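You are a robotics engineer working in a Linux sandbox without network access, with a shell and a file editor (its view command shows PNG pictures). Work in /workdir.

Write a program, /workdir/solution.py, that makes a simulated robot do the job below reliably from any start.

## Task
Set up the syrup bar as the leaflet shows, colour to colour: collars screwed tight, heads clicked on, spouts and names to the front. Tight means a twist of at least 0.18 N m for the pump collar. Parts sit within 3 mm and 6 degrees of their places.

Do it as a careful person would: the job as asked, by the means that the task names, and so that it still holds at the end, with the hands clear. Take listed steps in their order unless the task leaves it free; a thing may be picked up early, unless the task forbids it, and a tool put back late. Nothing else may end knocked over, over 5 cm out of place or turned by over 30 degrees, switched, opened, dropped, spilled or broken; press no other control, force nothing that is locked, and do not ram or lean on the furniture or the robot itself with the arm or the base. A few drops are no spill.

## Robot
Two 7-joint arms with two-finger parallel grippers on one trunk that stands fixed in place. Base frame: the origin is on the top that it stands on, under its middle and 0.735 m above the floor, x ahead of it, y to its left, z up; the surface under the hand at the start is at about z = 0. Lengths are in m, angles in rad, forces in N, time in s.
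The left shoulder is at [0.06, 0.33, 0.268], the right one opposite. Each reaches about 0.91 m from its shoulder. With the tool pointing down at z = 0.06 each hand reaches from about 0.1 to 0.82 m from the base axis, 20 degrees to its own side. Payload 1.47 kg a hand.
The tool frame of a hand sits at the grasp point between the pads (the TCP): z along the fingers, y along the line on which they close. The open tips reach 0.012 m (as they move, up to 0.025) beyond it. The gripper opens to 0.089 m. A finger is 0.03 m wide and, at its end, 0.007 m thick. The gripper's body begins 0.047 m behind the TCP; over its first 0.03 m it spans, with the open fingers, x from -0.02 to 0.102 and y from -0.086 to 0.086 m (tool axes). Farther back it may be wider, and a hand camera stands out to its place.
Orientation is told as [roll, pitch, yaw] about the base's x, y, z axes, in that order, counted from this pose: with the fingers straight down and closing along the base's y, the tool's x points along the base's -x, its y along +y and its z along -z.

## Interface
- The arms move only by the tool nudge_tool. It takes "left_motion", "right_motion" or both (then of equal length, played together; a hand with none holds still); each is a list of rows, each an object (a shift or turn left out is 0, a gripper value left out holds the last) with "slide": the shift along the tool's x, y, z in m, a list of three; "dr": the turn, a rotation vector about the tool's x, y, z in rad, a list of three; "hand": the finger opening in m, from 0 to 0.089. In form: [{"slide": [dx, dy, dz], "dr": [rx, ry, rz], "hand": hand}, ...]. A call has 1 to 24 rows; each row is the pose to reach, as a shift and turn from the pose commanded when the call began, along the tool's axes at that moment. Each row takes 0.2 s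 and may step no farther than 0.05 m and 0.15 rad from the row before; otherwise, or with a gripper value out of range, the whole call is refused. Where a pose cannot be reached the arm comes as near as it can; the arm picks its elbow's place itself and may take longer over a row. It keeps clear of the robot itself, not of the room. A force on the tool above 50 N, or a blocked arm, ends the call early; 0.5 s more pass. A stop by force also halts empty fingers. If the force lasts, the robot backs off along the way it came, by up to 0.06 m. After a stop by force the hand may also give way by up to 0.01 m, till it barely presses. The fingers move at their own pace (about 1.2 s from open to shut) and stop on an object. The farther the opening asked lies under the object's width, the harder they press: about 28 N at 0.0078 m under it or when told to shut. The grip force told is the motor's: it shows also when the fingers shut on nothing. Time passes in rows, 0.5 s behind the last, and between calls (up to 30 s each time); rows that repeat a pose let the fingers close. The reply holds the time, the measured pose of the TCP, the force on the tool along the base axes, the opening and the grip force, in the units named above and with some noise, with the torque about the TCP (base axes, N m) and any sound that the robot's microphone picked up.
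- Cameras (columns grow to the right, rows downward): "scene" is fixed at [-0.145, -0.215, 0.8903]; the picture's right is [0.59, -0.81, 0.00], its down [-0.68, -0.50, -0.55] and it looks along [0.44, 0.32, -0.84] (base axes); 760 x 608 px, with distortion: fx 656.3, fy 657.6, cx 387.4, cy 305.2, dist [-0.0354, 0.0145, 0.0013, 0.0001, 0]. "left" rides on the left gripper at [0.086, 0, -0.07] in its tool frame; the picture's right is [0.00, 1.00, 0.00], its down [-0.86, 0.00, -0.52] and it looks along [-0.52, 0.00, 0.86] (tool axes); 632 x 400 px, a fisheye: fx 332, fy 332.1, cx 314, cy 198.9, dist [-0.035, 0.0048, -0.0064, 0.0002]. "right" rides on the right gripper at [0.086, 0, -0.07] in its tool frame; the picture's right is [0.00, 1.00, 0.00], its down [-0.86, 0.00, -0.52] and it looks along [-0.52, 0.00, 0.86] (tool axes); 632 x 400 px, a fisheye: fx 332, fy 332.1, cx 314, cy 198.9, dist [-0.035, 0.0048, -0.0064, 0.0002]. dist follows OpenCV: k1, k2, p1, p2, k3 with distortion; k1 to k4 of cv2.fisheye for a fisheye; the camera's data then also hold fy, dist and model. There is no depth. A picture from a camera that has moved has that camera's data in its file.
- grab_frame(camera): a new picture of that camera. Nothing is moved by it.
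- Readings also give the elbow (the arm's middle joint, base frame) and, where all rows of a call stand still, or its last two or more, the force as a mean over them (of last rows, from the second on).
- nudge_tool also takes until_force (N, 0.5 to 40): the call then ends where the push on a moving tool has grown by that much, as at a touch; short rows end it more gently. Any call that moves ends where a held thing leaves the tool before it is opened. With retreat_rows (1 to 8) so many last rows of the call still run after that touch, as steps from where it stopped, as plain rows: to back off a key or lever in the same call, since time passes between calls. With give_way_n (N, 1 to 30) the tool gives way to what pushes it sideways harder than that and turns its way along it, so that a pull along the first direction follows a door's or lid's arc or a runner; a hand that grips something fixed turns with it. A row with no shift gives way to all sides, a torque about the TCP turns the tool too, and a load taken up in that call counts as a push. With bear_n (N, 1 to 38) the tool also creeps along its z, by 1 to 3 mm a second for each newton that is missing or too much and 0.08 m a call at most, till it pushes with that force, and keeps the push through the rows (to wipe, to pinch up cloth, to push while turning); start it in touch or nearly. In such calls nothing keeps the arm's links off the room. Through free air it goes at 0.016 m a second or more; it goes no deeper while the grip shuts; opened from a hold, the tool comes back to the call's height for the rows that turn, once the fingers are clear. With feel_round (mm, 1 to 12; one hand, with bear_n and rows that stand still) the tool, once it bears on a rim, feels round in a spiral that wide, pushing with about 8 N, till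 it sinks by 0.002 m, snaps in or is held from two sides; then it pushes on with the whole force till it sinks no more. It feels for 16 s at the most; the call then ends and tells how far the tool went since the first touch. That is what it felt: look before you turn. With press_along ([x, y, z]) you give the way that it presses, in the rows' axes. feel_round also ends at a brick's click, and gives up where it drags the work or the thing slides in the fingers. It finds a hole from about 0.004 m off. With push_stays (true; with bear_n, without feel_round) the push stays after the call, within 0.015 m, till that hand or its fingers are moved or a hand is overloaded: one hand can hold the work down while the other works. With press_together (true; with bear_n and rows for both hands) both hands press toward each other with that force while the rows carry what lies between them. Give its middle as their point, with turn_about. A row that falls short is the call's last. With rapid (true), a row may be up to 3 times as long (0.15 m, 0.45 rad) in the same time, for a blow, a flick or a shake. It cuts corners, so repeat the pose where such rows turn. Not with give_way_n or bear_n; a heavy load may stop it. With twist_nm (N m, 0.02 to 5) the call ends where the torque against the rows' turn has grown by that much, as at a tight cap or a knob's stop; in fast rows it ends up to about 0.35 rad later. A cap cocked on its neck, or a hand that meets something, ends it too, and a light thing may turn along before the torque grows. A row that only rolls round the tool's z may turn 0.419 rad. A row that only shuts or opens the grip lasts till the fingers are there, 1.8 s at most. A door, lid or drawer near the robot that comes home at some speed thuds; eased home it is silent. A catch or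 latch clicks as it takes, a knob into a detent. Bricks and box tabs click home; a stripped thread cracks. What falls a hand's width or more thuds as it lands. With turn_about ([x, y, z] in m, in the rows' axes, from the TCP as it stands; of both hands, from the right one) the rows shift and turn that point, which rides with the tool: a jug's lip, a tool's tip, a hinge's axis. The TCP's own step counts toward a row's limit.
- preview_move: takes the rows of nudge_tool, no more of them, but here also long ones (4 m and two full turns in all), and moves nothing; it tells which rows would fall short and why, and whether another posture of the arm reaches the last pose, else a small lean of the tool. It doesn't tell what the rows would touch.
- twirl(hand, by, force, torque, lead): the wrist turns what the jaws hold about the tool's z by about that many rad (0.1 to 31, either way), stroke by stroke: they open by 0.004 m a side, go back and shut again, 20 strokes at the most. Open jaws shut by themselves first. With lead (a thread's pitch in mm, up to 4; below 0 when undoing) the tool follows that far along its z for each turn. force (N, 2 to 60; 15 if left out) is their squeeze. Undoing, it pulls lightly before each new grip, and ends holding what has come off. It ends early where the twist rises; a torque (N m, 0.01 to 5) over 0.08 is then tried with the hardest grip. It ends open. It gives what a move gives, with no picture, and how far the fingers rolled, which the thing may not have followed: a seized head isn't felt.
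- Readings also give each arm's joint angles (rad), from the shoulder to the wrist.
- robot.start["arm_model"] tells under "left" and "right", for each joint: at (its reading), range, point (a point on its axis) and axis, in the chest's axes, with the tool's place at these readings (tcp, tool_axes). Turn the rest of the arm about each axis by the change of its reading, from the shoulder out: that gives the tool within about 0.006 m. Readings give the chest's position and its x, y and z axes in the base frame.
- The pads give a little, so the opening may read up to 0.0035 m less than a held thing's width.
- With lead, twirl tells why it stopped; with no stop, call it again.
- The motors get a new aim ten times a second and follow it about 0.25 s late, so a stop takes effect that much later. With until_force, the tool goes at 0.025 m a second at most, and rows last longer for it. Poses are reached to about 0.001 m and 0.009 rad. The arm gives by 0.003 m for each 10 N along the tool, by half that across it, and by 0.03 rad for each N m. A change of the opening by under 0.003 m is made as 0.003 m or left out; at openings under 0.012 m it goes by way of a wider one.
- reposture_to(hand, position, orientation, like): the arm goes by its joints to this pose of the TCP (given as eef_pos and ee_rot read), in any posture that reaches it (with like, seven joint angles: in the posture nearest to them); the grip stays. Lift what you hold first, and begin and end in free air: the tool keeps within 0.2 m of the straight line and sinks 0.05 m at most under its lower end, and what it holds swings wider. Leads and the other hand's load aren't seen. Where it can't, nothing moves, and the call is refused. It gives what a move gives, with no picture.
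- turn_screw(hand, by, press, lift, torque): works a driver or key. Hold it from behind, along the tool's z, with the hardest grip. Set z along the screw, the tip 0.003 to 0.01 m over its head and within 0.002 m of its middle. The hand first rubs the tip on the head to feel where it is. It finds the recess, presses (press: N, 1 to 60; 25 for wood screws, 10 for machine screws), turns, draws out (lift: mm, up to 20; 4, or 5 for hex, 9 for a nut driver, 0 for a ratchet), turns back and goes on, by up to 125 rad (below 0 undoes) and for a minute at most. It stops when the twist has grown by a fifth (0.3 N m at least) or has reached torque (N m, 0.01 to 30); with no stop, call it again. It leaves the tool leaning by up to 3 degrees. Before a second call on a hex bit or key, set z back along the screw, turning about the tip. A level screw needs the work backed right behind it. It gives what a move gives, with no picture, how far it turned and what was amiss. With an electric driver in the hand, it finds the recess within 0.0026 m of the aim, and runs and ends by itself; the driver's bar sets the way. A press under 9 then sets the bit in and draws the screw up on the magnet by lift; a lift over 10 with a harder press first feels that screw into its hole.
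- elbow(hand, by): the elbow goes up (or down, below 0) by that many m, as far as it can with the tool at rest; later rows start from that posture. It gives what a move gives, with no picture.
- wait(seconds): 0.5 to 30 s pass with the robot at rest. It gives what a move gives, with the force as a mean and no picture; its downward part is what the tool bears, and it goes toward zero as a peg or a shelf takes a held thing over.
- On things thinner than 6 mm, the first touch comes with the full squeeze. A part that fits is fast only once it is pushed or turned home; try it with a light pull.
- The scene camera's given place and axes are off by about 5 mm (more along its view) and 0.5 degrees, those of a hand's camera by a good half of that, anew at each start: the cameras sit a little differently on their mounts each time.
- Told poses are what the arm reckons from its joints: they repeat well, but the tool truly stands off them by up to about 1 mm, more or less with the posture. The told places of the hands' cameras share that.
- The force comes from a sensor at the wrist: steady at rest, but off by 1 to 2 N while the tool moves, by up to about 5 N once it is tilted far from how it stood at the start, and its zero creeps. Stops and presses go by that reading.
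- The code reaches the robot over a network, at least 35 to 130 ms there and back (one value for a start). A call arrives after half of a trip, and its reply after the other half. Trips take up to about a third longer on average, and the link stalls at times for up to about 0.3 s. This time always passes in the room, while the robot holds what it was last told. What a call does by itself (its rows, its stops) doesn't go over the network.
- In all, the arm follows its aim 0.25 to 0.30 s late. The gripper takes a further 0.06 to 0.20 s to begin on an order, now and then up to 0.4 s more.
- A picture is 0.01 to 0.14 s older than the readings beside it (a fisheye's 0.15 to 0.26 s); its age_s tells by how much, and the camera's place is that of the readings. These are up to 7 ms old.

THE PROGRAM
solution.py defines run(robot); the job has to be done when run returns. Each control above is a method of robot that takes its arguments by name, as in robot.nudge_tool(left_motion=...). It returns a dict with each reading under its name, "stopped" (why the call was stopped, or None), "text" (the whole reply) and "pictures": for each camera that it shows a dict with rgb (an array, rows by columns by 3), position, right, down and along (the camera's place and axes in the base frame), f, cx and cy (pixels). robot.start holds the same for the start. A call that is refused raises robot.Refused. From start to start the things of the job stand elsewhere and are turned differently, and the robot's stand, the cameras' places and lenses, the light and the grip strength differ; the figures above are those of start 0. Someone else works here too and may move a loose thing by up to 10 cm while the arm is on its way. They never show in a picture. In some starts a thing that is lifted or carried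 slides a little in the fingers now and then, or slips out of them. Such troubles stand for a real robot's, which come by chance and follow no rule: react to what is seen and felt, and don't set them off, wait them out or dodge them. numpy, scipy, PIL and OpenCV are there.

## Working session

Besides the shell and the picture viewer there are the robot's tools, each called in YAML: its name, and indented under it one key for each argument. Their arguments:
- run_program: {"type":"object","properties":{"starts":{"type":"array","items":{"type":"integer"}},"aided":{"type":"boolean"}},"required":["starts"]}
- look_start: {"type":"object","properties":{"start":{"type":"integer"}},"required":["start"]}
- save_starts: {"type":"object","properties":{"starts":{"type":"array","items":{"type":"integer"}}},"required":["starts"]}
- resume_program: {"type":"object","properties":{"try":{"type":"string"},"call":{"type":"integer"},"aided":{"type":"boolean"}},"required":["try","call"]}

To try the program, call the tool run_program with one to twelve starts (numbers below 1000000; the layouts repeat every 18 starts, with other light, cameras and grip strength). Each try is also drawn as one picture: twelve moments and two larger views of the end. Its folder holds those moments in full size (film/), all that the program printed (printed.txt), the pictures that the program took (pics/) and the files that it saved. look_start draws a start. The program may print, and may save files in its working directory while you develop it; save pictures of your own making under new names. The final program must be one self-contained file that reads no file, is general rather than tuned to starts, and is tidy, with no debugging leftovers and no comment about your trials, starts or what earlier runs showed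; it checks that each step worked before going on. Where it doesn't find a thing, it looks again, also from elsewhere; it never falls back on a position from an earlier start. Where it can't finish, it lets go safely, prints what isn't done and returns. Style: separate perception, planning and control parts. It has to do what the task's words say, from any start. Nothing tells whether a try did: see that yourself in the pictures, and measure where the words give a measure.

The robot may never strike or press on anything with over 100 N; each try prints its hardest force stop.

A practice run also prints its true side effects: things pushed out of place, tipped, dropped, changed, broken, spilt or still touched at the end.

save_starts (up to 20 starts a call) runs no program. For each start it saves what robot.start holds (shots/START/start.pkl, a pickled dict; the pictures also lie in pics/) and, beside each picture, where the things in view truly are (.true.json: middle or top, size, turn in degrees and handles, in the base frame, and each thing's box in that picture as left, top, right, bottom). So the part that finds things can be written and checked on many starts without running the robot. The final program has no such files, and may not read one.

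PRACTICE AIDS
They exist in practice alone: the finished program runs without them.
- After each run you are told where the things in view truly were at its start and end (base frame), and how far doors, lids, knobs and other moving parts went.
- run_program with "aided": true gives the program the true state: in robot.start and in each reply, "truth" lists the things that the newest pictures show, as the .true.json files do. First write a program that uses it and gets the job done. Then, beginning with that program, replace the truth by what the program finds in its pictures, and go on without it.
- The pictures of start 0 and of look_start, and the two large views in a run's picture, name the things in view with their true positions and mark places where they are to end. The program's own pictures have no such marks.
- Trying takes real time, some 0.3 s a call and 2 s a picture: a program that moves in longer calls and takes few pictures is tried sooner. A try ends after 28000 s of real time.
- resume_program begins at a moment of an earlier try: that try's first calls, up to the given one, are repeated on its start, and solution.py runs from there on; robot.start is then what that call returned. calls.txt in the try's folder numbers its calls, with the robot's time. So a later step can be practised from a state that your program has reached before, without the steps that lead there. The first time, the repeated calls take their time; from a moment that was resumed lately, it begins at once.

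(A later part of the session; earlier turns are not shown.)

```bash
cd /workdir && cat src/e_scene.py
```

```text
# ======================================================================================
# Perception: what is known about the room
# ======================================================================================

def turns(count, period, origin=(0, 0, 0)):
    return [flat_pose(0, 0, k * period / count) @ pose_of(origin) for k in range(count)]


def facing_robot(pose):
    return pose @ flat_pose(0, 0, np.pi * (pose[:3, 1] @ pose[:3, 3] < 0))


# How things stand before they are picked up, in the order in which they are looked for.
RESTS = {'caddy': turns(72, 2 * np.pi, (0, -POCKET_Y, 0)), 'bottle': turns(6, np.pi / 2),
         'card': turns(18, np.pi, HOLDER_FLOOR * UP), 'head': turns(24, 2 * np.pi),
         'pump': turns(1, 0, RACK_TOP * UP), 'collar': turns(1, 0)}
# How parts come to lie when they have fallen: turns about their z, then about x, then about y (degrees).
FALLS = {'bottle': [(0, 90, 0), (0, 65, 0), (0, 115, 0), (0, 30, 0), (0, 180, 0)],
         'pump': [(0, tilt, 0) for tilt in (85, 102, 65, 40, 125)],
         'collar': [(0, 90, 0), (0, 40, 0)],
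         'head': [(0, 180, 0), (77, 83, 0), (-77, 83, 0)],
         'card': [(0, 90, 0), (0, 65, 0), (0, 90, 25), (0, 25, 0), (0, 90, 65)]}
ANY_WAY = (0.006, 0.006, 0.006, 0.15, 0.15, 0.15)
ON_ITS_FOOT = (0.006, 0.006, 0, 0, 0, 0.15)
NEARLY_KNOWN = (0.003, 0.003, 0, 0, 0, 0.08)
IN_ITS_ROW = (0.003, 0.003, 0, 0, 0, 0)
ON_ITS_SEAT = (0.002, 0.002, 0.003, 0, 0, 0.15)
HELD_FAST = (0.0006, 0.0005, 0.0005, 0, 0, 0)
SLIPPED = (0.003, 0.0005, 0.003, 0.005, 0.1, 0)
TWISTING = {'head': 0.05, 'card': 0.01}     # how far these may turn between the pads unnoticed
RECOGNISED, STILL_THERE = 0.4, 0.28      # the shares of an outline that have to show


class Scene:
    """The things in the room. Those that are not found, or are in a hand, have no pose."""

    def __init__(self):
        self.leaflet, self.caddy, self.rack, self.holder = map(Thing, ('leaflet', 'caddy', 'rack', 'holder'))
        self.walls = {facing: Thing('wall') for facing in (0, np.pi / 2, -np.pi / 2)}
        self.parts = {kind: {colour: Thing(kind, colour) for colour in COLOURS} for kind in SEAT_HEIGHTS}
        self.loose = [self.caddy] + [part for kind in list(RESTS)[1:] for part in self.parts[kind].values()]
        self.fixtures = [self.leaflet, self.rack, self.holder, *self.walls.values()]
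        self.stands = {'pump': self.rack, 'card': self.holder}
        self.last_seen = {}
        self.upset = set()  # parts that may have fallen over
        self.homes = {}     # where things stood before a hand slid them
        self.snags = []     # tool poses on the way to which the present step has gone wrong

    @property
    def things(self):
        return self.loose + self.fixtures + self.snags

    def others(self, thing):
        return [each for each in self.things if each is not thing]

    def supports(self, part):
        return [self.parts[kind][part.colour] for kind in BENEATH[part.kind]] or [self.caddy]

    def seat(self, part):
        """Where a part belongs: squared to the caddy, and in line with the parts beneath it."""
        seat, beneath = seat_of(part.kind, part.colour, self.caddy.pose), self.supports(part)[0]
        if beneath is not self.caddy:
            seat[:2, 3] = beneath.pose[:2, 3]
        return seat

    def is_seated(self, thing):
        return (thing.kind in SEAT_HEIGHTS and thing.pose is not None and self.caddy.pose is not None
                and apart(thing.pose, seat_of(thing.kind, thing.colour, self.caddy.pose)) < 0.012)

    def lose(self, *things):
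        """Forgets where things are; with the caddy, also where the parts in it are."""
        if self.caddy in things:
            things += tuple(filter(self.is_seated, self.loose))
        for thing in things:
            if thing.pose is not None:
                self.last_seen[thing], thing.pose = thing.pose, None

    def missing(self):
        return [thing for thing in self.loose if thing.pose is None]

    def find_room(self, views):
        if self.leaflet.pose is None:
            anchors = itertools.product(np.arange(0.38, 0.63, 0.08), np.arange(-0.2, 0.3, 0.08),
                                        np.radians(np.arange(-114, -65, 4)))
            self.leaflet.pose = best_match(self.leaflet, views, [], [flat_pose(*anchor) for anchor in anchors], 0.048)[1]
        if self.leaflet.pose is not None:
            adjust([self.leaflet], [view for view in views if view.fisheye], [], (0.02, 0.02, 0, 0, 0, 0.1), reaches=(8, 4))
        for facing, wall in self.walls.items():
            wall.pose = find_wall(views, [self.leaflet], facing)

    def free_cells(self):
        """The cells of the table on which a thing that is not yet found may stand."""
        cells = np.insert(TABLE_GRID[1::3, 1::3], 2, 0.015, axis=2)
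        solid = [thing for thing in self.things if thing not in self.stands.values()]
        free = ((obstacles_of(solid).distance(cells) > 0.004)
                & (obstacles_of(self.walls.values()).distance(cells) > 0.02)
                & (gaps_between(cells, 0, FEET) > 0) & (cells[..., 0] > 0))
        return free.repeat(3, 0).repeat(3, 1)

    def find(self, thing, views, least=RECOGNISED):
        """Looks for a thing all over the table, where it was last seen and where it belongs."""
        thing.pose, best = None, (0.0, None)
        spots = list(guesses(thing, views, self.things, RESTS[thing.kind], self.free_cells()))
        if thing in self.last_seen:
            spots.append([self.last_seen[thing]])
            if self.caddy.pose is not None:
                spots.append([seat_of(thing.kind, thing.colour, self.caddy.pose)])
        for poses in spots:
            thing.pose = best_match(thing, views, self.things, poses, 0.016)[1]
            if thing.pose is not None:
                adjust([thing], views, self.things, ON_ITS_FOOT, reaches=(5, 3, 2))
                share, seen = support(thing, views, self.things)
                thing.score = share, seen  #D
                if share > least and seen > 0.5 and share * seen / (seen + 1) > best[0]:
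                    best = share * seen / (seen + 1), thing.pose
        thing.pose = best[1]
        if thing.pose is not None and thing.kind in self.stands:
            self.place_stand(thing.kind)

    def landing_spots(self, part, views):
        """Yields the points, near the table or near something on it, at which a fallen part may lie."""
        heights = np.array([0.005, 0.02, 0.035, 0.055, 0.09, 0.115, 0.135, 0.175])
        cells = np.array([np.insert(TABLE_GRID[1::3, 1::3], 2, height, axis=2) for height in heights])
        bearers = obstacles_of(thing for thing in self.things if thing.kind not in ('wall', 'leaflet'))
        allowed = ((np.minimum(bearers.distance(cells), cells[..., 2]) < length(part.solids[0].half) + 0.01)
                   & (obstacles_of(self.walls.values()).distance(cells) > 0)
                   & (gaps_between(cells, 0, MAST_BALLS) > 0) & (cells[..., 0] > -0.03))
        return blobs(part, views, self.things, heights, allowed.repeat(3, 1).repeat(3, 2))

    def recognise(self, part, spot, views):
        """Finds a part near a spot, however it lies, in close views from several sides."""
        heights = np.arange(max(spot[2] - 0.04, 0.002), spot[2] + 0.04, 0.006)
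        spot = next(blobs(part, views, self.things, heights, length(TABLE_GRID - spot[:2]) < 0.05), spot)
        falls = [pose_of(turn=Rotation.from_euler('zxy', fall, degrees=True).as_matrix()) for fall in FALLS[part.kind]]
        rests = [RESTS[part.kind][0]] + [raised(fall, -carry(fall, part.corners)[:, 2].min()) for fall in falls]
        best = RECOGNISED, None
        for rest, (slack, weight) in itertools.product(rests, ((ON_ITS_FOOT, 1.0), (ANY_WAY, 0.9))):
            poses = [turn @ rest for turn in turns(36, 2 * np.pi)]
            poses = [shifted(pose, (spot - (pose @ part.solids[0].frame)[:3, 3]) * np.sign(slack[:3])) for pose in poses]
            part.pose = best_match(part, views, self.things, poses, 0.024)[1]
            if part.pose is not None:
                adjust([part], views, self.things, slack, reaches=(12, 9, 6, 4, 3, 2), pivot=pose_of(spot))
                share, seen = support(part, views, self.things)
                DBG.tried(part, share, seen)  #D
                if weight * share * seen / (seen + 0.2) > best[0]:
                    best = weight * share * seen / (seen + 0.2), part.pose
        part.pose = best[1]
        part.score = best[0]  #D
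        if part.pose is not None:
            self.read_mark(part, views)

    def read_mark(self, part, views):
        """Settles which way round a card or a collar is; where the views don't tell, it stays as believed."""
        if part.kind in MARKS:
            poses = [part.pose] + [part.pose @ flip for flip in MARKS[part.kind].flips]
            DBG.say('marks', part, np.round([pattern(part, pose, views, self.things) for pose in poses], 2))  #D
            part.pose = max(poses, key=lambda pose: pattern(part, pose, views, self.things))

    def place_stand(self, kind):
        """The rack and the holder stand under their rows of three. Cards face the robot, square to their row."""
        stand = self.stands[kind]
        row = [part for part in self.parts[kind].values()
               if part.pose is not None and np.allclose(part.pose[2], RESTS[kind][0][2], atol=0.001)]
        spots = np.array([part.pose[:2, 3] for part in row])
        if len(row) == 3 and abs(cdist(spots, spots).max() - 2 * PITCH[kind]) < 0.015:
            along = np.linalg.svd(spots - spots.mean(0))[2][0]
            stand.pose = facing_robot(flat_pose(*spots.mean(0), np.arctan2(along[1], along[0])))
        for card in row if kind == 'card' else ():
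            in_row = stand.pose is not None and abs((inverse(stand.pose) @ card.pose)[1, 3]) < 0.008
            card.pose = pose_of(card.pose[:3, 3], stand.pose[:3, :3]) if in_row else facing_robot(card.pose)

    def survey(self, views, mounts):
        """Finds what is missing, then fits all things and the cameras' mounts together; twice over."""
        for least in (0.7 * RECOGNISED, RECOGNISED):
            for thing in self.loose:
                if thing.pose is None or support(thing, views, self.things)[0] < 0.5:
                    self.find(thing, views, least)
            adjust([thing for thing in self.loose if thing.pose is not None], views, self.things, ON_ITS_FOOT, mounts)
            for kind in self.stands:
                self.place_stand(kind)

    def refit(self, body, views, slack=None):
        """Fits things that stand together to close views; tells whether the newest view still shows them."""
        before = [thing.pose for thing in body]
        slack = slack or (IN_ITS_ROW if body[0].kind == 'card' else NEARLY_KNOWN)
        adjust(body, views, self.things, slack, reaches=(9, 6, 4, 3, 2, 2), pivot=pose_of(body[0].pose[:3, 3]))
        shares, seen = np.array([support(thing, views[-1:], self.things) for thing in body]).T
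        DBG.fit(body, views, shares, seen)  #D
        if seen.max() > 0.25 and shares @ seen > STILL_THERE * seen.sum():
            return True
        for thing, pose in zip(body, before):
            thing.pose = pose
        return seen.max() <= 0.25

    def gone(self, things, views):
        """Those of the things that the views should show well and don't."""
        lost = []
        for thing in things:
            before = thing.pose
            adjust([thing], views, self.things, NEARLY_KNOWN, reaches=(6, 3))
            share, seen = support(thing, views, self.things)
            thing.pose = before
            if seen > 0.6 and share < 0.5 * STILL_THERE:
                lost.append(thing)
        return lost

    def fit_held(self, part, pads, views, slack, twisting):
        slack = slack[:5] + (twisting * TWISTING.get(part.kind, 0),)
        adjust([part], views, self.things, slack, reaches=(4, 3, 2, 2), pivot=pads)

    def track_held(self, hold, tool, view):
        """Refines a held part's pose; returns the share of its outline that the hand's view confirms."""
        part = Thing(hold.part.kind, hold.part.colour, tool @ hold.in_hand, held=True)
        self.fit_held(part, tool @ hold.pads(), [view], HELD_FAST, 1)
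        outline = Outline(part, part.pose, view, scenery_for(part, view, self.things))
        ends = np.abs(outline.normals[:, 0]) < 0.85       # the edges along the fingers stay when it slips
        agreement = 0.0
        if ends.any():
            miss, clear = outline.edges(3)
            agreement = np.mean(((np.abs(miss) < 1.8) & (clear > 0.3))[ends])
        DBG.fit([part], [view], [agreement], [0], 'held')  #D
        view.robot_solids = view.robot_solids + part.placed()
        hold.in_hand = inverse(tool) @ part.pose
        return agreement

    def locate_held(self, hold, tool, views):
        """Finds a part anew that may have slid, swung and twisted between the pads; tells whether it is seen."""
        part, pads = Thing(hold.part.kind, hold.part.colour, held=True), tool @ hold.pads()
        twists = np.linspace(-1, 1, 5) if part.kind in TWISTING else [0]
        best = STILL_THERE, None
        for slid, spans in ((0, (0.008,)), (0.01, (0.02, 0.008))):
            part.pose = shifted(tool @ hold.in_hand, slid * tool[:3, 2])
            for span in spans:
                slips = [pads @ pose_of(turn=(0, 30 * span * swing, 15 * span * twist)) @ inverse(pads) @ part.pose
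                         for swing in np.linspace(-1, 1, int(1000 * span) + 1) for twist in twists]
                match = best_match(part, views, self.things, slips, span, tool[:3, [0, 2]].T)[1]
                part.pose = part.pose if match is None else match
            for _ in range(2):
                self.fit_held(part, pads, views, SLIPPED, 5)
            best = max(best, (support(part, views, self.things)[0], part.pose), key=lambda each: each[0])
        part.pose = best[1]
        if part.pose is None:
            return False
        DBG.fit([part], views, *[support(part, [view], self.things)[:1] for view in (views[0], views[-1])], 'shown')  #D
        if hold.part in self.upset and part.kind == 'card':
            self.read_mark(part, views)
        hold.in_hand = inverse(tool) @ part.pose
        return True
```

```bash
cd /workdir && cat src/f_planning.py src/fa_rescue.py
```

```text
# ======================================================================================
# Planning: grasps, clearances and paths
# ======================================================================================

class Grip(NamedTuple):
    pinch: tuple        # in the part's frame
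    pad: tuple          # the same point in the tool's frame
    floor: float        # the fingertips stay above this height of the part
    width: float
    opening: float
    squeeze: float      # the opening asked for to hold it
    yaws: tuple         # of the tool about the pinch
    leans: tuple        # of the tool about the closing line, best first; below 0 lowers the camera
    fits: tuple         # the yaws at which the part fits its seat
    entry: float = 0.0  # height above its seat at which it may first touch
    force: float = 0.0  # with which it is set on its seat
    proud: float = 0.0  # how far above its seat it rests until it is fastened
    spare: float = 0.0  # how much higher still it may be let go
    end: tuple = (0, 0, 0)      # turns all this about the pinch, to take another end than the top


ROUND = tuple(np.arange(12) * np.pi / 6)
SQUARE = ROUND[::3]
ACROSS = (np.pi / 2, -np.pi / 2)
ABOUT_ACROSS = tuple(np.outer((1, 0.8, 1.2), ACROSS).flat)
UPRIGHT = (0, -0.25, 0.25, -0.45)
GRIPS = {
    'bottle': Grip((0, 0, 0.078), (0, 0, 0.009), 0.05, 0.0495, 0.076, 0.0, SQUARE, UPRIGHT + (0.45, -0.65, 0.65),
                   SQUARE, entry=0.026, force=6, spare=0.012),
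    'pump': Grip((0, 0, 0.011), (0, 0, 0.019), 0.0045, 0.0147, 0.035, 0.0, ROUND, UPRIGHT,
                 ROUND, entry=0.108, force=5, spare=0.012),
    'collar': Grip((0, 0, 0.009), (0, 0, 0.017), 0.002, 0.037, 0.056, 0.0, ROUND, UPRIGHT,
                   ROUND, entry=0.057, force=4, proud=0.006, spare=0.006),
    'head': Grip((0, 0, 0.021), (0, 0, 0.007), 0.003, 0.0255, 0.045, 0.0, ABOUT_ACROSS, UPRIGHT,
                 (0,), entry=0.013, force=11, proud=0.006, spare=0.0025),
    'card': Grip((0, 0, 0.038), (-0.006, 0, 0.0155), 0.02, 0.052, 0.064, 0.048, ACROSS[:1],
                 (-0.55, -0.47, -0.65, -0.4, -0.8), (0,), entry=0.016, force=4, spare=0.008),
    'caddy': Grip((0, -0.0328, 0.025), (0, 0, 0.017), 0.018, 0.0485, 0.066, 0.0, (0, np.pi), UPRIGHT[:3], (0,)),
    'rack': Grip((0, 0, 0.116), (0, 0, 0.006), 0.09, 0.044, 0.066, 0.0, (0, np.pi), UPRIGHT, (0,)),
}


def end_grip(kind, middle, cover, depth, end=(0, np.pi, 0), **changes):
    """A grip from any side that leaves the other end of a part free for the other hand.

    The fingers cover the part from its end to this far beyond the middle, and their tips pass its axis by the depth.
    """
    leans = (0, *np.outer((1, 0.9, 1.1, 0.8, 1.2, 0.7, 1.3, 0.55, 0.2), ACROSS).flat)
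    return GRIPS[kind]._replace(pinch=(0, 0, middle), floor=middle - cover, leans=leans, fits=(), end=end, **changes,
                                pad=(0, 0, fingertip(changes.get('width', GRIPS[kind].width)) - depth))


# The grips by which a fallen part goes from the table, and from hand to hand, to its seat.
RESCUES = {
    'bottle': (GRIPS['bottle'], end_grip('bottle', 0.06, -0.005, 0.014)),
    'pump': (GRIPS['pump']._replace(yaws=SQUARE), end_grip('pump', 0, -0.003, 0.006, width=0.0164, yaws=SQUARE)),
    'collar': (GRIPS['collar']._replace(yaws=SQUARE), end_grip('collar', 0.009, 0.007, 0.007)),
    'head': (GRIPS['head']._replace(floor=0.013),
             end_grip('head', 0.01, 0, 0.006, width=0.021, opening=0.034, yaws=SQUARE + (0.23, -0.23, 2.91, -2.91))),
    'card': (GRIPS['card'], *[end_grip('card', 0.023, cover, 0.002, (0, turn, 0), yaws=ACROSS, width=width,
                                       opening=width + 0.009, squeeze=width - 0.004)
                              for cover in (-0.006, 0.012) for turn, width in zip(SQUARE, (0.052, 0.046) * 2)]),
}
OVER_ALL = 0.215        # nothing on the table but the leaflet is this high
ROOMY = 0.015           # more clearance than this earns nothing
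SWEEP = np.array([0.5, 0.5, 0.3, 0.3, 0.2, 0.2, 0.08])      # about how far a radian of each joint moves the hand
DETOURS = np.random.default_rng(0).normal(size=(80, 7)) * [0.4, 0.4, 0, 0.5, 0.2, 0.4, 1.0]


def tool_down(x, y, z, yaw, lean=0.0):
    return flat_pose(x, y, yaw, z) @ pose_of(turn=TOOL_DOWN) @ pose_of(turn=(0, lean, 0))


def lowest_fingertip(tool, gap):
    return carry(tool, [(x, y * (gap / 2 + 0.007), fingertip(gap)) for x in (-0.015, 0.015) for y in (-1, 1)])[:, 2].min()


def grasps_of(grip):
    """Tool poses in a part's frame, each with a price for being less handy."""
    for yaw, (rank, lean) in itertools.product(grip.yaws, enumerate(grip.leans)):
        tool = tool_down(*grip.pinch, yaw, lean) @ inverse(pose_of(grip.pad))
        tool = raised(tool, max(grip.floor - lowest_fingertip(tool, grip.width), 0))
        yield turn_about(grip.pinch, grip.end) @ tool, 0.25 * rank


def gripped(kind, grip, seen, grasp):
    """The pose in the tool's frame of a part that was seen there, once the pads have centred and squared it."""
    in_hand = pose_of(seen[:3, 3], grasp[:3, :3].T) if kind == 'bottle' else seen
    return shifted(in_hand, carry(seen, grip.pinch) * [1, 0, 1] - carry(in_hand, grip.pinch))


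def upright_lean(in_hand):
    """The lean of the tool, within bounds, at which a held part is upright."""
    return np.clip(np.arctan2(in_hand[0, 2], -in_hand[2, 2]), -0.55, 0.55)


def finger_balls(gap):
    tip = fingertip(gap)
    return [(x, sign * (gap / 2 + out), tip - back, radius) for sign in (-1, 1)
            for xs, out, back, radius in (((-0.011, 0, 0.011), 0.004, 0.0045, 0.0045), ((-0.011, 0.011), 0.004, 0.014, 0.005),
                                          ((-0.007, 0.007), 0.008, 0.028, 0.009), ((-0.007, 0.007), 0.008, 0.043, 0.009),
                                          ((0,), 0.019, 0.064, 0.017), ((0,), 0.022, 0.085, 0.02))
            for x in xs]


def load_balls(thing, in_hand):
    """Balls in the tool's frame that cover a held part."""
    balls = []
    for solid in thing.solids:
        radius = length(solid.half[:2]) if solid.corner < solid.half[0] else solid.half[0]
        balls += [(*carry(in_hand @ solid.frame, (0, 0, z)), radius)
                  for z in np.linspace(-1, 1, 5) * max(solid.half[2] - radius / 2, 0)]
    return balls


def headroom(tool, balls):
    """How far the tool has to rise for the balls that ride on it to pass over everything."""
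    balls = np.vstack([LINK_BALLS[LINK_BALLS[:, 0] == TOOL, 1:], balls])
    return OVER_ALL - (carry(tool, balls[:, :3])[:, 2] - balls[:, 3]).min()


def column(tool, balls):
    """Tool poses on the way straight up from this one to where it can travel."""
    rise = max(headroom(tool, balls), 0.04)
    return [raised(tool, share * rise) for share in (0, 0.08, 0.2, 0.4, 0.7, 1)]


def other(side):
    return SIDES[1 - SIDES.index(side)]


def high_posture(side, heading, radius, height, roll=0.0):
    """A posture with the tool pointing down; the heading counts outward from straight ahead."""
    heading = -MIRROR[side] * heading
    x, y = SHOULDER[side][:2] + radius * np.array([np.cos(heading), np.sin(heading)])
    return postures_for(side, [tool_down(x, y, height, heading + np.pi - MIRROR[side] * roll)])[0][0]


PARKS = {side: [high_posture(side, heading, *fold) for heading in (0.8, 1.3, 0.3, 1.8, 2.3, 2.8, -0.2)
                for fold in ((0.3, 0.42), (0.42, 0.42), (0.3, 0.42, 1.5), (0.2, 0.42, 1.5), (0.42, 0.55))]
         for side in SIDES}


def gaps_between(middles, radii, balls):
    """For balls at an array of places, the gap to the nearest of a list of fixed balls."""
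    return (cdist(middles.reshape(-1, 3), balls[:, :3]) - balls[:, 3]).min(1).reshape(middles.shape[:-1]) - radii


def body_room(gap):
    """What a gap between parts of the robot is worth: the robot itself keeps them 1 to 3 cm apart."""
    return 0.6 * (gap - 0.014)


class Space:
    """The room that one arm has among the things, the mast and the other arm."""

    def __init__(self, side, things, riding, idle=None, idle_riding=tuple(finger_balls(WIDE_OPEN))):
        """riding: balls of the fingers and their load; idle: the other arm's posture, if it is settled."""
        self.side, self.riding = side, riding
        self.obstacles = obstacles_of(things)
        balls = np.column_stack(arm_balls(other(side), np.zeros(7) if idle is None else idle, idle_riding))
        self.bodies = np.vstack([balls[:6] if idle is None else balls, MAST_BALLS])
        self.snags = [thing.pose for thing in things if (thing.kind, thing.colour) == ('snag', side)]
        self.links = np.concatenate([LINK_BALLS[:, 0], np.full(len(riding), TOOL + 1)])

    def from_bodies(self, postures):
        middles, radii = arm_balls(self.side, postures, self.riding)
        return body_room(gaps_between(middles, radii, self.bodies)[:, self.links >= 2].min(1))

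    def clearance(self, postures, floor=0.0):
        """The least gap round the arm at each posture. Down at the table the hand needs less room."""
        middles, radii = arm_balls(self.side, postures, self.riding)
        low, far, fingers = self.links <= 2, self.links >= 5, self.links > TOOL
        things = np.minimum(self.obstacles.distance(middles), middles[..., 2] - floor) - radii
        things -= np.select([self.links < TOOL, self.links == TOOL], [0.01, 0.002], 0.0)
        if not floor:
            things[:, self.links == TOOL] *= 1.6
            things[:, fingers] = 4 * (self.obstacles.distance(middles[:, fingers]) - radii[fingers])
        itself = body_room(length(middles[:, far, None] - middles[:, None, low]) - radii[far, None] - radii[low])
        return np.min([things[:, self.links > 2].min(1), itself.min((1, 2)), self.from_bodies(postures)], axis=0)

    def rate(self, columns):
        """For lists of tool poses: the postures along each and its price, which is inf where it is not clear."""
        columns = np.asarray(columns)
        joints, valid = postures_for(self.side, columns.reshape(-1, 4, 4))
        joints, valid = joints.reshape(*columns.shape[:2], 7), valid.reshape(columns.shape[:2]).all(1)
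        valid &= np.abs(np.diff(joints, axis=1)).max((1, 2), initial=0) < 1.0
        gap = np.full(len(columns), -1.0)
        if valid.any():
            gap[valid] = self.clearance(joints[valid].reshape(-1, 7)).reshape(valid.sum(), -1).min(1)
        price = (2 * (1 - np.minimum(gap / ROOMY, 1)) + 2 * (np.abs(joints[..., 6]).max(1) / 2.85) ** 6
                 + ramp(joints[..., 3].max(1), 2.9, 3.15) + 0.6 * ramp(-joints[..., 3].min(1), -1.9, -0.7)
                 + ramp(np.abs(joints[..., 4]).max(1), 0.8, 2.0)
                 + sum(1.5 * ramp(-np.abs((columns[:, 0] - snag) * [1, 1, 1, 10]).max((1, 2)), -0.8, 0)
                       for snag in self.snags))
        return joints, np.where(gap > 0, price, np.inf)

    def path(self, start, goal):
        """Postures that lead from start to goal high over the table, or None."""
        floor = OVER_ALL - 0.02
        at_ends = self.clearance(np.array([start, goal]), floor).min() - 0.003
        routes = [[goal]]
        for radius, height in ((0.42, 0.42), (0.3, 0.42), (0.2, 0.42), (0.2, 0.32), (0.3, 0.5), (0.16, 0.5),
                               (0.55, 0.38)):
            bent = high_posture(self.side, 0, radius, height) * [0, 1, 1, 1, 1, 1, 0]
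            leave, arrive = (bent + end * [1, 0, 0, 0, 0, 0, 1] for end in (start, goal))
            routes += [[(leave + arrive) / 2, goal], [leave, goal], [arrive, goal], [leave, arrive, goal]]
        detours = (start + goal) / 2 + DETOURS
        routes += [[via, goal] for via in detours[in_range(detours)] if tool_at(self.side, via)[2, 2] < -0.8]
        for needed, route in itertools.product((ROOMY, 0.005), routes):
            legs = list(zip([start] + route, route))
            swept = np.vstack([np.linspace(a, b, 2 + int(np.abs(b - a) @ SWEEP / 0.012)) for a, b in legs])
            if self.clearance(swept, floor).min() >= min(needed, at_ends):
                return [stop for a, b in legs for stop in np.linspace(a, b, 2 + int(np.abs(b - a)[:6].max()))[1:]]
        return None


def parks_for(side, postures, things, riding, idle):
    """Postures of the other arm that leave room for these of this arm, the best first."""
    parks = [idle] + list(itertools.compress(PARKS[other(side)], Space(
        other(side), things, finger_balls(WIDE_OPEN)).clearance(np.array(PARKS[other(side)])) > ROOMY))
    room = np.minimum([Space(side, [], riding, park).from_bodies(postures).min() for park in parks], 0.03).round(3)
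    return [parks[k] for k in np.argsort(-room, kind='stable') if room[k] > 0]


def plan_travel(side, postures, things, riding, now):
    """Paths for the other arm to make way and for this arm to reach the last of the postures, or None."""
    idle = other(side)
    aside = Space(idle, things, finger_balls(WIDE_OPEN), now[side], riding)
    for park in parks_for(side, postures, things, riding, now[idle]):
        away = [] if park is now[idle] else aside.path(now[idle], park)
        there = None if away is None else Space(side, things, riding, park).path(now[side], postures[-1])
        if there:
            return away, there
    return None


class Reach(NamedTuple):
    price: float
    side: str
    choice: int             # which of the tool poses on offer
    postures: np.ndarray    # from the tool pose up to where the arm travels


def reaches(tools, things, fingers, loads=None, sides=SIDES):
    """The ways to get to any of the tool poses from above, the cheapest first; loads has balls for each pose."""
    columns, found = [column(tool, fingers + load) for tool, load in zip(tools, loads or itertools.repeat([]))], []
    for side in sides:
        postures, prices = Space(side, things, fingers).rate(columns)
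        found += [Reach(prices[k], side, k, postures[k]) for k in np.flatnonzero(np.isfinite(prices))]
    return sorted(found, key=lambda reach: reach.price)


def has_room(reach, things, fingers, now):
    return bool(parks_for(reach.side, reach.postures, things, fingers, now[other(reach.side)]))


class Transfer(NamedTuple):
    price: float
    thing: Thing
    grip: Grip
    grasp: np.ndarray       # the tool's pose in the thing's frame
    pick: Reach
    put: Reach = None


def plan_transfer(thing, goal, things, now):
    """The best grasp with which one arm can both take a thing and set it at the goal, or None."""
    grip = GRIPS[thing.kind]
    things, fingers = [each for each in things if each is not thing], finger_balls(grip.opening)
    grasps, handiness = zip(*grasps_of(grip))
    loads = [load_balls(thing, inverse(grasp)) for grasp in grasps] if thing.kind in SEAT_HEIGHTS else None
    picks, puts = (reaches([pose @ grasp for grasp in grasps], things, fingers, loads) for pose in (thing.pose, goal))
    turned = np.array([[flat_pose(0, 0, fit) @ grasp for fit in grip.fits] for grasp in grasps])
    alike = (np.abs(turned[:, :, None] - np.array(grasps)).max((3, 4)) < 1e-6).any(1)
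    pairs = [Transfer(pick.price + put.price + handiness[pick.choice], thing, grip, grasps[pick.choice], pick, put)
             for pick in picks for put in puts if pick.side == put.side and alike[pick.choice, put.choice]]
    return next((pair for pair in sorted(pairs, key=lambda pair: pair.price)
                 if has_room(pair.pick, things, fingers, now) and has_room(pair.put, things, fingers, now)), None)


def plan_put(part, in_hand, seat, things, side, now):
    """The way to bring a held part to its seat, its choice being one of the yaws that fit; or None."""
    grip = GRIPS[part.kind]
    fingers, loads = finger_balls(grip.opening), [load_balls(part, in_hand)] * len(grip.fits)
    ways = reaches([seat @ flat_pose(0, 0, fit) @ inverse(in_hand) for fit in grip.fits], things, fingers, loads, [side])
    return next((way for way in ways if has_room(way, things, fingers, now)), None)


def plan_press(seat, things, now):
    """The way to press a head on to this seat with shut fingers, or None; and the tool's pose once it is home."""
    tools, fingers = [seat @ tool_down(0, 0, HEAD_TOP + fingertip(0), yaw) for yaw in ROUND], finger_balls(0)
    way = min((way for way in reaches(tools, things, fingers) if has_room(way, things, fingers, now)),
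              key=lambda way: way.price + 0.2 * np.abs(way.postures[0] - now[way.side]).max(), default=None)
    return way, way and tools[way.choice]


def with_rolls(postures):
    """The postures, and those through which the wrist may roll from the first."""
    return np.vstack([[[*postures[0][:6], roll] for roll in np.linspace(-3, 3, 21)], postures])


def can_twirl(side, posture, things, idle):
    space = Space(side, things, finger_balls(GRIPS['collar'].opening), idle)
    return tool_at(side, posture)[2, 2] < -0.999 and space.clearance(with_rolls([posture])).min() > 0.002


def plan_twirl(collar, things, now):
    """An upright grasp of a seated collar, where possible with room for the wrist to roll all round; or None."""
    things, fingers = [each for each in things if each is not collar], finger_balls(GRIPS['collar'].opening)
    grasps = [grasp for grasp, price in grasps_of(GRIPS['collar']) if not price]
    ways = reaches([collar.pose @ grasp for grasp in grasps], things, fingers)
    rolling = [way._replace(postures=with_rolls(way.postures)) for way in ways if can_twirl(way.side, way.postures[0], things, None)]
    return next((Transfer(way.price, collar, GRIPS['collar'], grasps[way.choice], way) for way in rolling + ways
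                 if has_room(way, things, fingers, now)), None)


def fitting_price(part, caddy, fixtures, now):
    """How awkward a part is to fit as the last of its kind, with the caddy at this pose."""
    fitted = [Thing(kind, colour, seat_of(kind, colour, caddy)) for kind in KINDS[:KINDS.index(part.kind) + 1]
              for colour in COLOURS if (kind, colour) != (part.kind, part.colour)]
    things = [Thing('caddy', None, caddy), *fitted, *fixtures]
    transfer = plan_transfer(part, seat_of(part.kind, part.colour, caddy), things, now)
    return transfer.price if transfer else np.inf


def slides_of(thing, home, things, distances, angles):
    """Yields the poses round its home to which a thing can be slid without touching anything, each with a price."""
    obstacles = obstacles_of(each for each in things if each is not thing)
    rim = np.array(list(itertools.product(np.linspace(-1, 1, 21), np.linspace(-1, 1, 9), (0.2, 1)))) * thing.corners.max(0)
    for distance, angle in itertools.product(distances, angles):
        for heading in np.arange(12 if distance else 1) * np.pi / 6:
            goal = shifted(home, distance * np.array([np.cos(heading), np.sin(heading), 0])) @ flat_pose(0, 0, angle)
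            swept = np.vstack(np.linspace(carry(thing.pose, rim), carry(goal, rim), 4)[1:])
            gaps = obstacles.distance(swept), gaps_between(swept * [1, 1, 0], 0, FEET), swept[:, 0] - 0.02
            if np.min(gaps) > 0.012:
                yield goal, 10 * distance + abs(angle)


def plan_slide(scene, thing, now, price_at, distances, angles, bearable=2.3):
    """The transfer and goal of the slide that makes the cards easiest to fit and hems in no other part, or None.

    price_at(part, pose) is how awkward a part is to fit with the slid thing at that pose.
    """
    waiting = [part for part in scene.loose[1:] if part.pose is not None and not scene.is_seated(part)]

    def card_price(pose):
        return max((price_at(part, pose) for part in waiting if part.kind == 'card'), default=0.0)

    def hems_in(pose):
        return any(np.isinf(price_at(part, pose)) for part in waiting if apart(part.pose, pose) < 0.25)

    if thing.pose is None or scene.caddy.pose is None:
        return None
    standing = np.inf if hems_in(thing.pose) else card_price(thing.pose)
    if standing < bearable:
        return None
    slides = slides_of(thing, scene.homes.get(thing, thing.pose), scene.things, distances, angles)
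    offers = [(card_price(goal), effort, goal) for goal, effort in slides]
    for price, _, goal in sorted(offers, key=lambda offer: offer[0] + offer[1])[:16]:
        transfer = price < standing - 0.6 and plan_transfer(thing, goal, scene.things, now)
        if transfer and not hems_in(goal):
            return transfer, goal
    return None


def plan_caddy_slide(scene, now):
    """A small slide of the empty caddy if its card slots are hard to reach, or a wider one if nothing else helps."""
    def price_at(part, pose):
        price = fitting_price(part, pose, scene.fixtures, now)
        if part.kind != 'card' or price < 2:
            return price
        without_rack = [thing for thing in scene.fixtures if thing is not scene.rack]
        return min(price, 0.7 + fitting_price(part, pose, without_rack, now))

    return (plan_slide(scene, scene.caddy, now, price_at, (0, 0.044), (0, -0.23, 0.23, -0.45, 0.45))
            or plan_slide(scene, scene.caddy, now, price_at, (0.044, 0.09, 0.14), (0, -0.45, 0.45, -0.9, 0.9), np.inf))


def plan_rack_slide(scene, now):
    """A slide of the empty rack, if it stands in the way of the hand that brings the cards."""
    def price_at(part, pose):
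        fixtures = [Thing('rack', None, pose) if thing is scene.rack else thing for thing in scene.fixtures]
        return fitting_price(part, scene.caddy.pose, fixtures, now)

    return plan_slide(scene, scene.rack, now, price_at, (0.04, 0.08, 0.12, 0.17), (0,))


def plan_rack_return(scene, now):
    rack, home = scene.rack, scene.homes.get(scene.rack)
    transfer = home is not None and apart(rack.pose, home) > 0.02 and plan_transfer(rack, home, scene.things, now)
    return transfer and (transfer, home)


# ======================================================================================
# Planning: taking up a fallen part and righting it from hand to hand
# ======================================================================================

PASS_PRICE = 3.0
STAND_OFF = 0.11        # from this far back a hand comes to a part that the other holds
MEETING_PLACES = [pose_of(at, (pitch, 0, yaw)) @ pose_of(turn=(0, roll + 0.1, 0))
                  for at in ((0.28, 0, 0.36), (0.34, 0, 0.42))
                  for pitch, yaw, roll in itertools.product((0, -0.5, 0.5), (0, -0.5, 0.5), ROUND)]


def hand_balls(grip, grasp):
    """Balls in a part's frame that cover a hand as it closes on it, with room to spare round its body."""
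    wrist = [(0, 0, z, 0.046) for z in (-0.17, -0.21)]
    body = np.vstack([LINK_BALLS[LINK_BALLS[:, 0] == TOOL, 1:], wrist]) + [0, 0, 0, 0.012]
    balls = np.vstack([body, finger_balls(grip.width), finger_balls(grip.opening)])
    return np.column_stack([carry(grasp, balls[:, :3]), balls[:, 3]])


@functools.cache
def rescue_grasps(kind):
    """Grips, tool poses in the part's frame, prices and hand balls of all ways to hold a fallen part."""
    grips, grasps, prices = zip(*[(grip, grasp, min(price, 1 + 0.2 * price))
                                  for grip in RESCUES[kind] for grasp, price in grasps_of(grip)])
    return grips, grasps, np.array(prices), np.array(list(map(hand_balls, grips, grasps)))


def leaves_room(hand, kind):
    """For which of the rescue grasps a hand that holds the part leaves room."""
    others = rescue_grasps(kind)[3]
    return gaps_between(others[..., :3], others[..., 3], hand).min(1) > 0.0005


@functools.cache
def possible_passes(kind):
    return np.array([leaves_room(hand, kind) for hand in rescue_grasps(kind)[3]])


def prices_to_seat(part, seat, things, now):
    """For each side and rescue grasp, the price of all the rest of the way to the seat."""
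    grips, grasps, handiness, _ = rescue_grasps(part.kind)
    fitting = np.array([bool(grip.fits) for grip in grips])
    prices = {side: np.full(len(grips), np.inf) for side in SIDES}
    for side, k in itertools.product(SIDES, np.flatnonzero(fitting)):
        way = plan_put(part, inverse(grasps[k]), seat, things, side, now)
        if way:
            prices[side][k] = 2 * way.price + handiness[k]
    for side in SIDES * 3:
        onward = np.where(possible_passes(part.kind), prices[other(side)], np.inf).min(1)
        prices[side] = np.where(fitting, prices[side], onward + PASS_PRICE + handiness)
    return prices


def plan_rescue(part, seat, things, now):
    """The best way to take up a part, however it lies, so that it can be passed on to its seat; or None."""
    things, offers = [each for each in things if each is not part], []
    grips, grasps, _, _ = rescue_grasps(part.kind)
    onward = prices_to_seat(part, seat, things, now)
    for k, (grip, grasp) in enumerate(zip(grips, grasps)):
        tool = part.pose @ grasp
        if tool[2, 2] < -0.55 and abs(tool[2, 1]) < 0.3 and lowest_fingertip(tool, grip.width) > -0.0012:
            offers += [Transfer(way.price + onward[way.side][k] + 5 * abs(tool[2, 1]), part, grip, grasp, way)
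                       for way in reaches([tool], things, finger_balls(grip.opening), [load_balls(part, inverse(grasp))])]
    return next((offer for offer in sorted(offers, key=lambda offer: offer.price) if np.isfinite(offer.price)
                 and has_room(offer.pick, things, finger_balls(offer.grip.opening), now)), None)


class Meeting(NamedTuple):
    price: float
    grip: Grip              # of the hand that takes the part
    grasp: np.ndarray
    postures: dict          # for each side, from the part back to the stand-off


def plan_meeting(grasps, things):
    """The price and both arms' postures for holding a part in the air with these grasps, one for each side."""
    between = unit(grasps['right'][:3, 2] - grasps['left'][:3, 2])
    facing = pose_of(turn=Rotation.align_vectors([(0, 1, 0)], [between])[0].as_matrix())
    prices, postures, fingers = 0.0, {}, finger_balls(WIDE_OPEN)
    for side in SIDES:
        tools = np.array([[place @ facing @ shifted(grasps[side], -grasps['left'][:3, 3]) @ pose_of((0, 0, -back))
                           for back in np.linspace(0, STAND_OFF, 3)] for place in MEETING_PLACES])
        postures[side], price = Space(side, things, fingers).rate(tools)
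        prices = prices + price + 1.5 * ramp(tools[:, 0, 2, :3] @ CAMERA_AXIS, -0.6, 0.6) + 2 * ramp(tools[:, 0, 2, 2], 0, 0.5)
    for k in np.argsort(prices)[:np.isfinite(prices).sum()]:
        left, right = (np.column_stack(arm_balls(side, postures[side][k, 0]))[LINK_BALLS[:, 0] < TOOL] for side in SIDES)
        if gaps_between(left[:, :3], left[:, 3], right).min() > 0.04:
            return prices[k], {side: postures[side][k] for side in SIDES}
    return np.inf, None


def plan_pass(part, grip, in_hand, seat, things, side, now):
    """The meeting at which the other hand takes over a held part, or None."""
    grips, grasps, _, _ = rescue_grasps(part.kind)
    onward = np.where(leaves_room(hand_balls(grip, inverse(in_hand)), part.kind),
                      prices_to_seat(part, seat, things, now)[other(side)], np.inf)
    best = Meeting(np.inf, None, None, None)
    for k in np.argsort(onward)[:6]:
        price, postures = plan_meeting({side: inverse(in_hand), other(side): grasps[k]}, things)
        if price + onward[k] < best.price:
            best = Meeting(price + onward[k], grips[k], grasps[k], postures)
    return best if best.grip else None


def plan_set_down(part, in_hand, gap, things, side):
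    """The postures and the tool pose with which a held part meets a free spot of the table, or None."""
    riding = finger_balls(gap) + load_balls(part, in_hand)
    tools = [tool_down(x, y, 0, yaw, upright_lean(in_hand))
             for x, y, yaw in itertools.product((0.2, 0.3, 0.4), np.arange(-0.3, 0.55, 0.1), SQUARE)]
    tools = [raised(tool, headroom(tool, riding) - OVER_ALL) for tool in tools]
    ways = reaches(tools, things, riding + [(0, 0, 0.02, 0.06)], sides=[side])
    return (ways[0].postures, tools[ways[0].choice]) if ways else None
```

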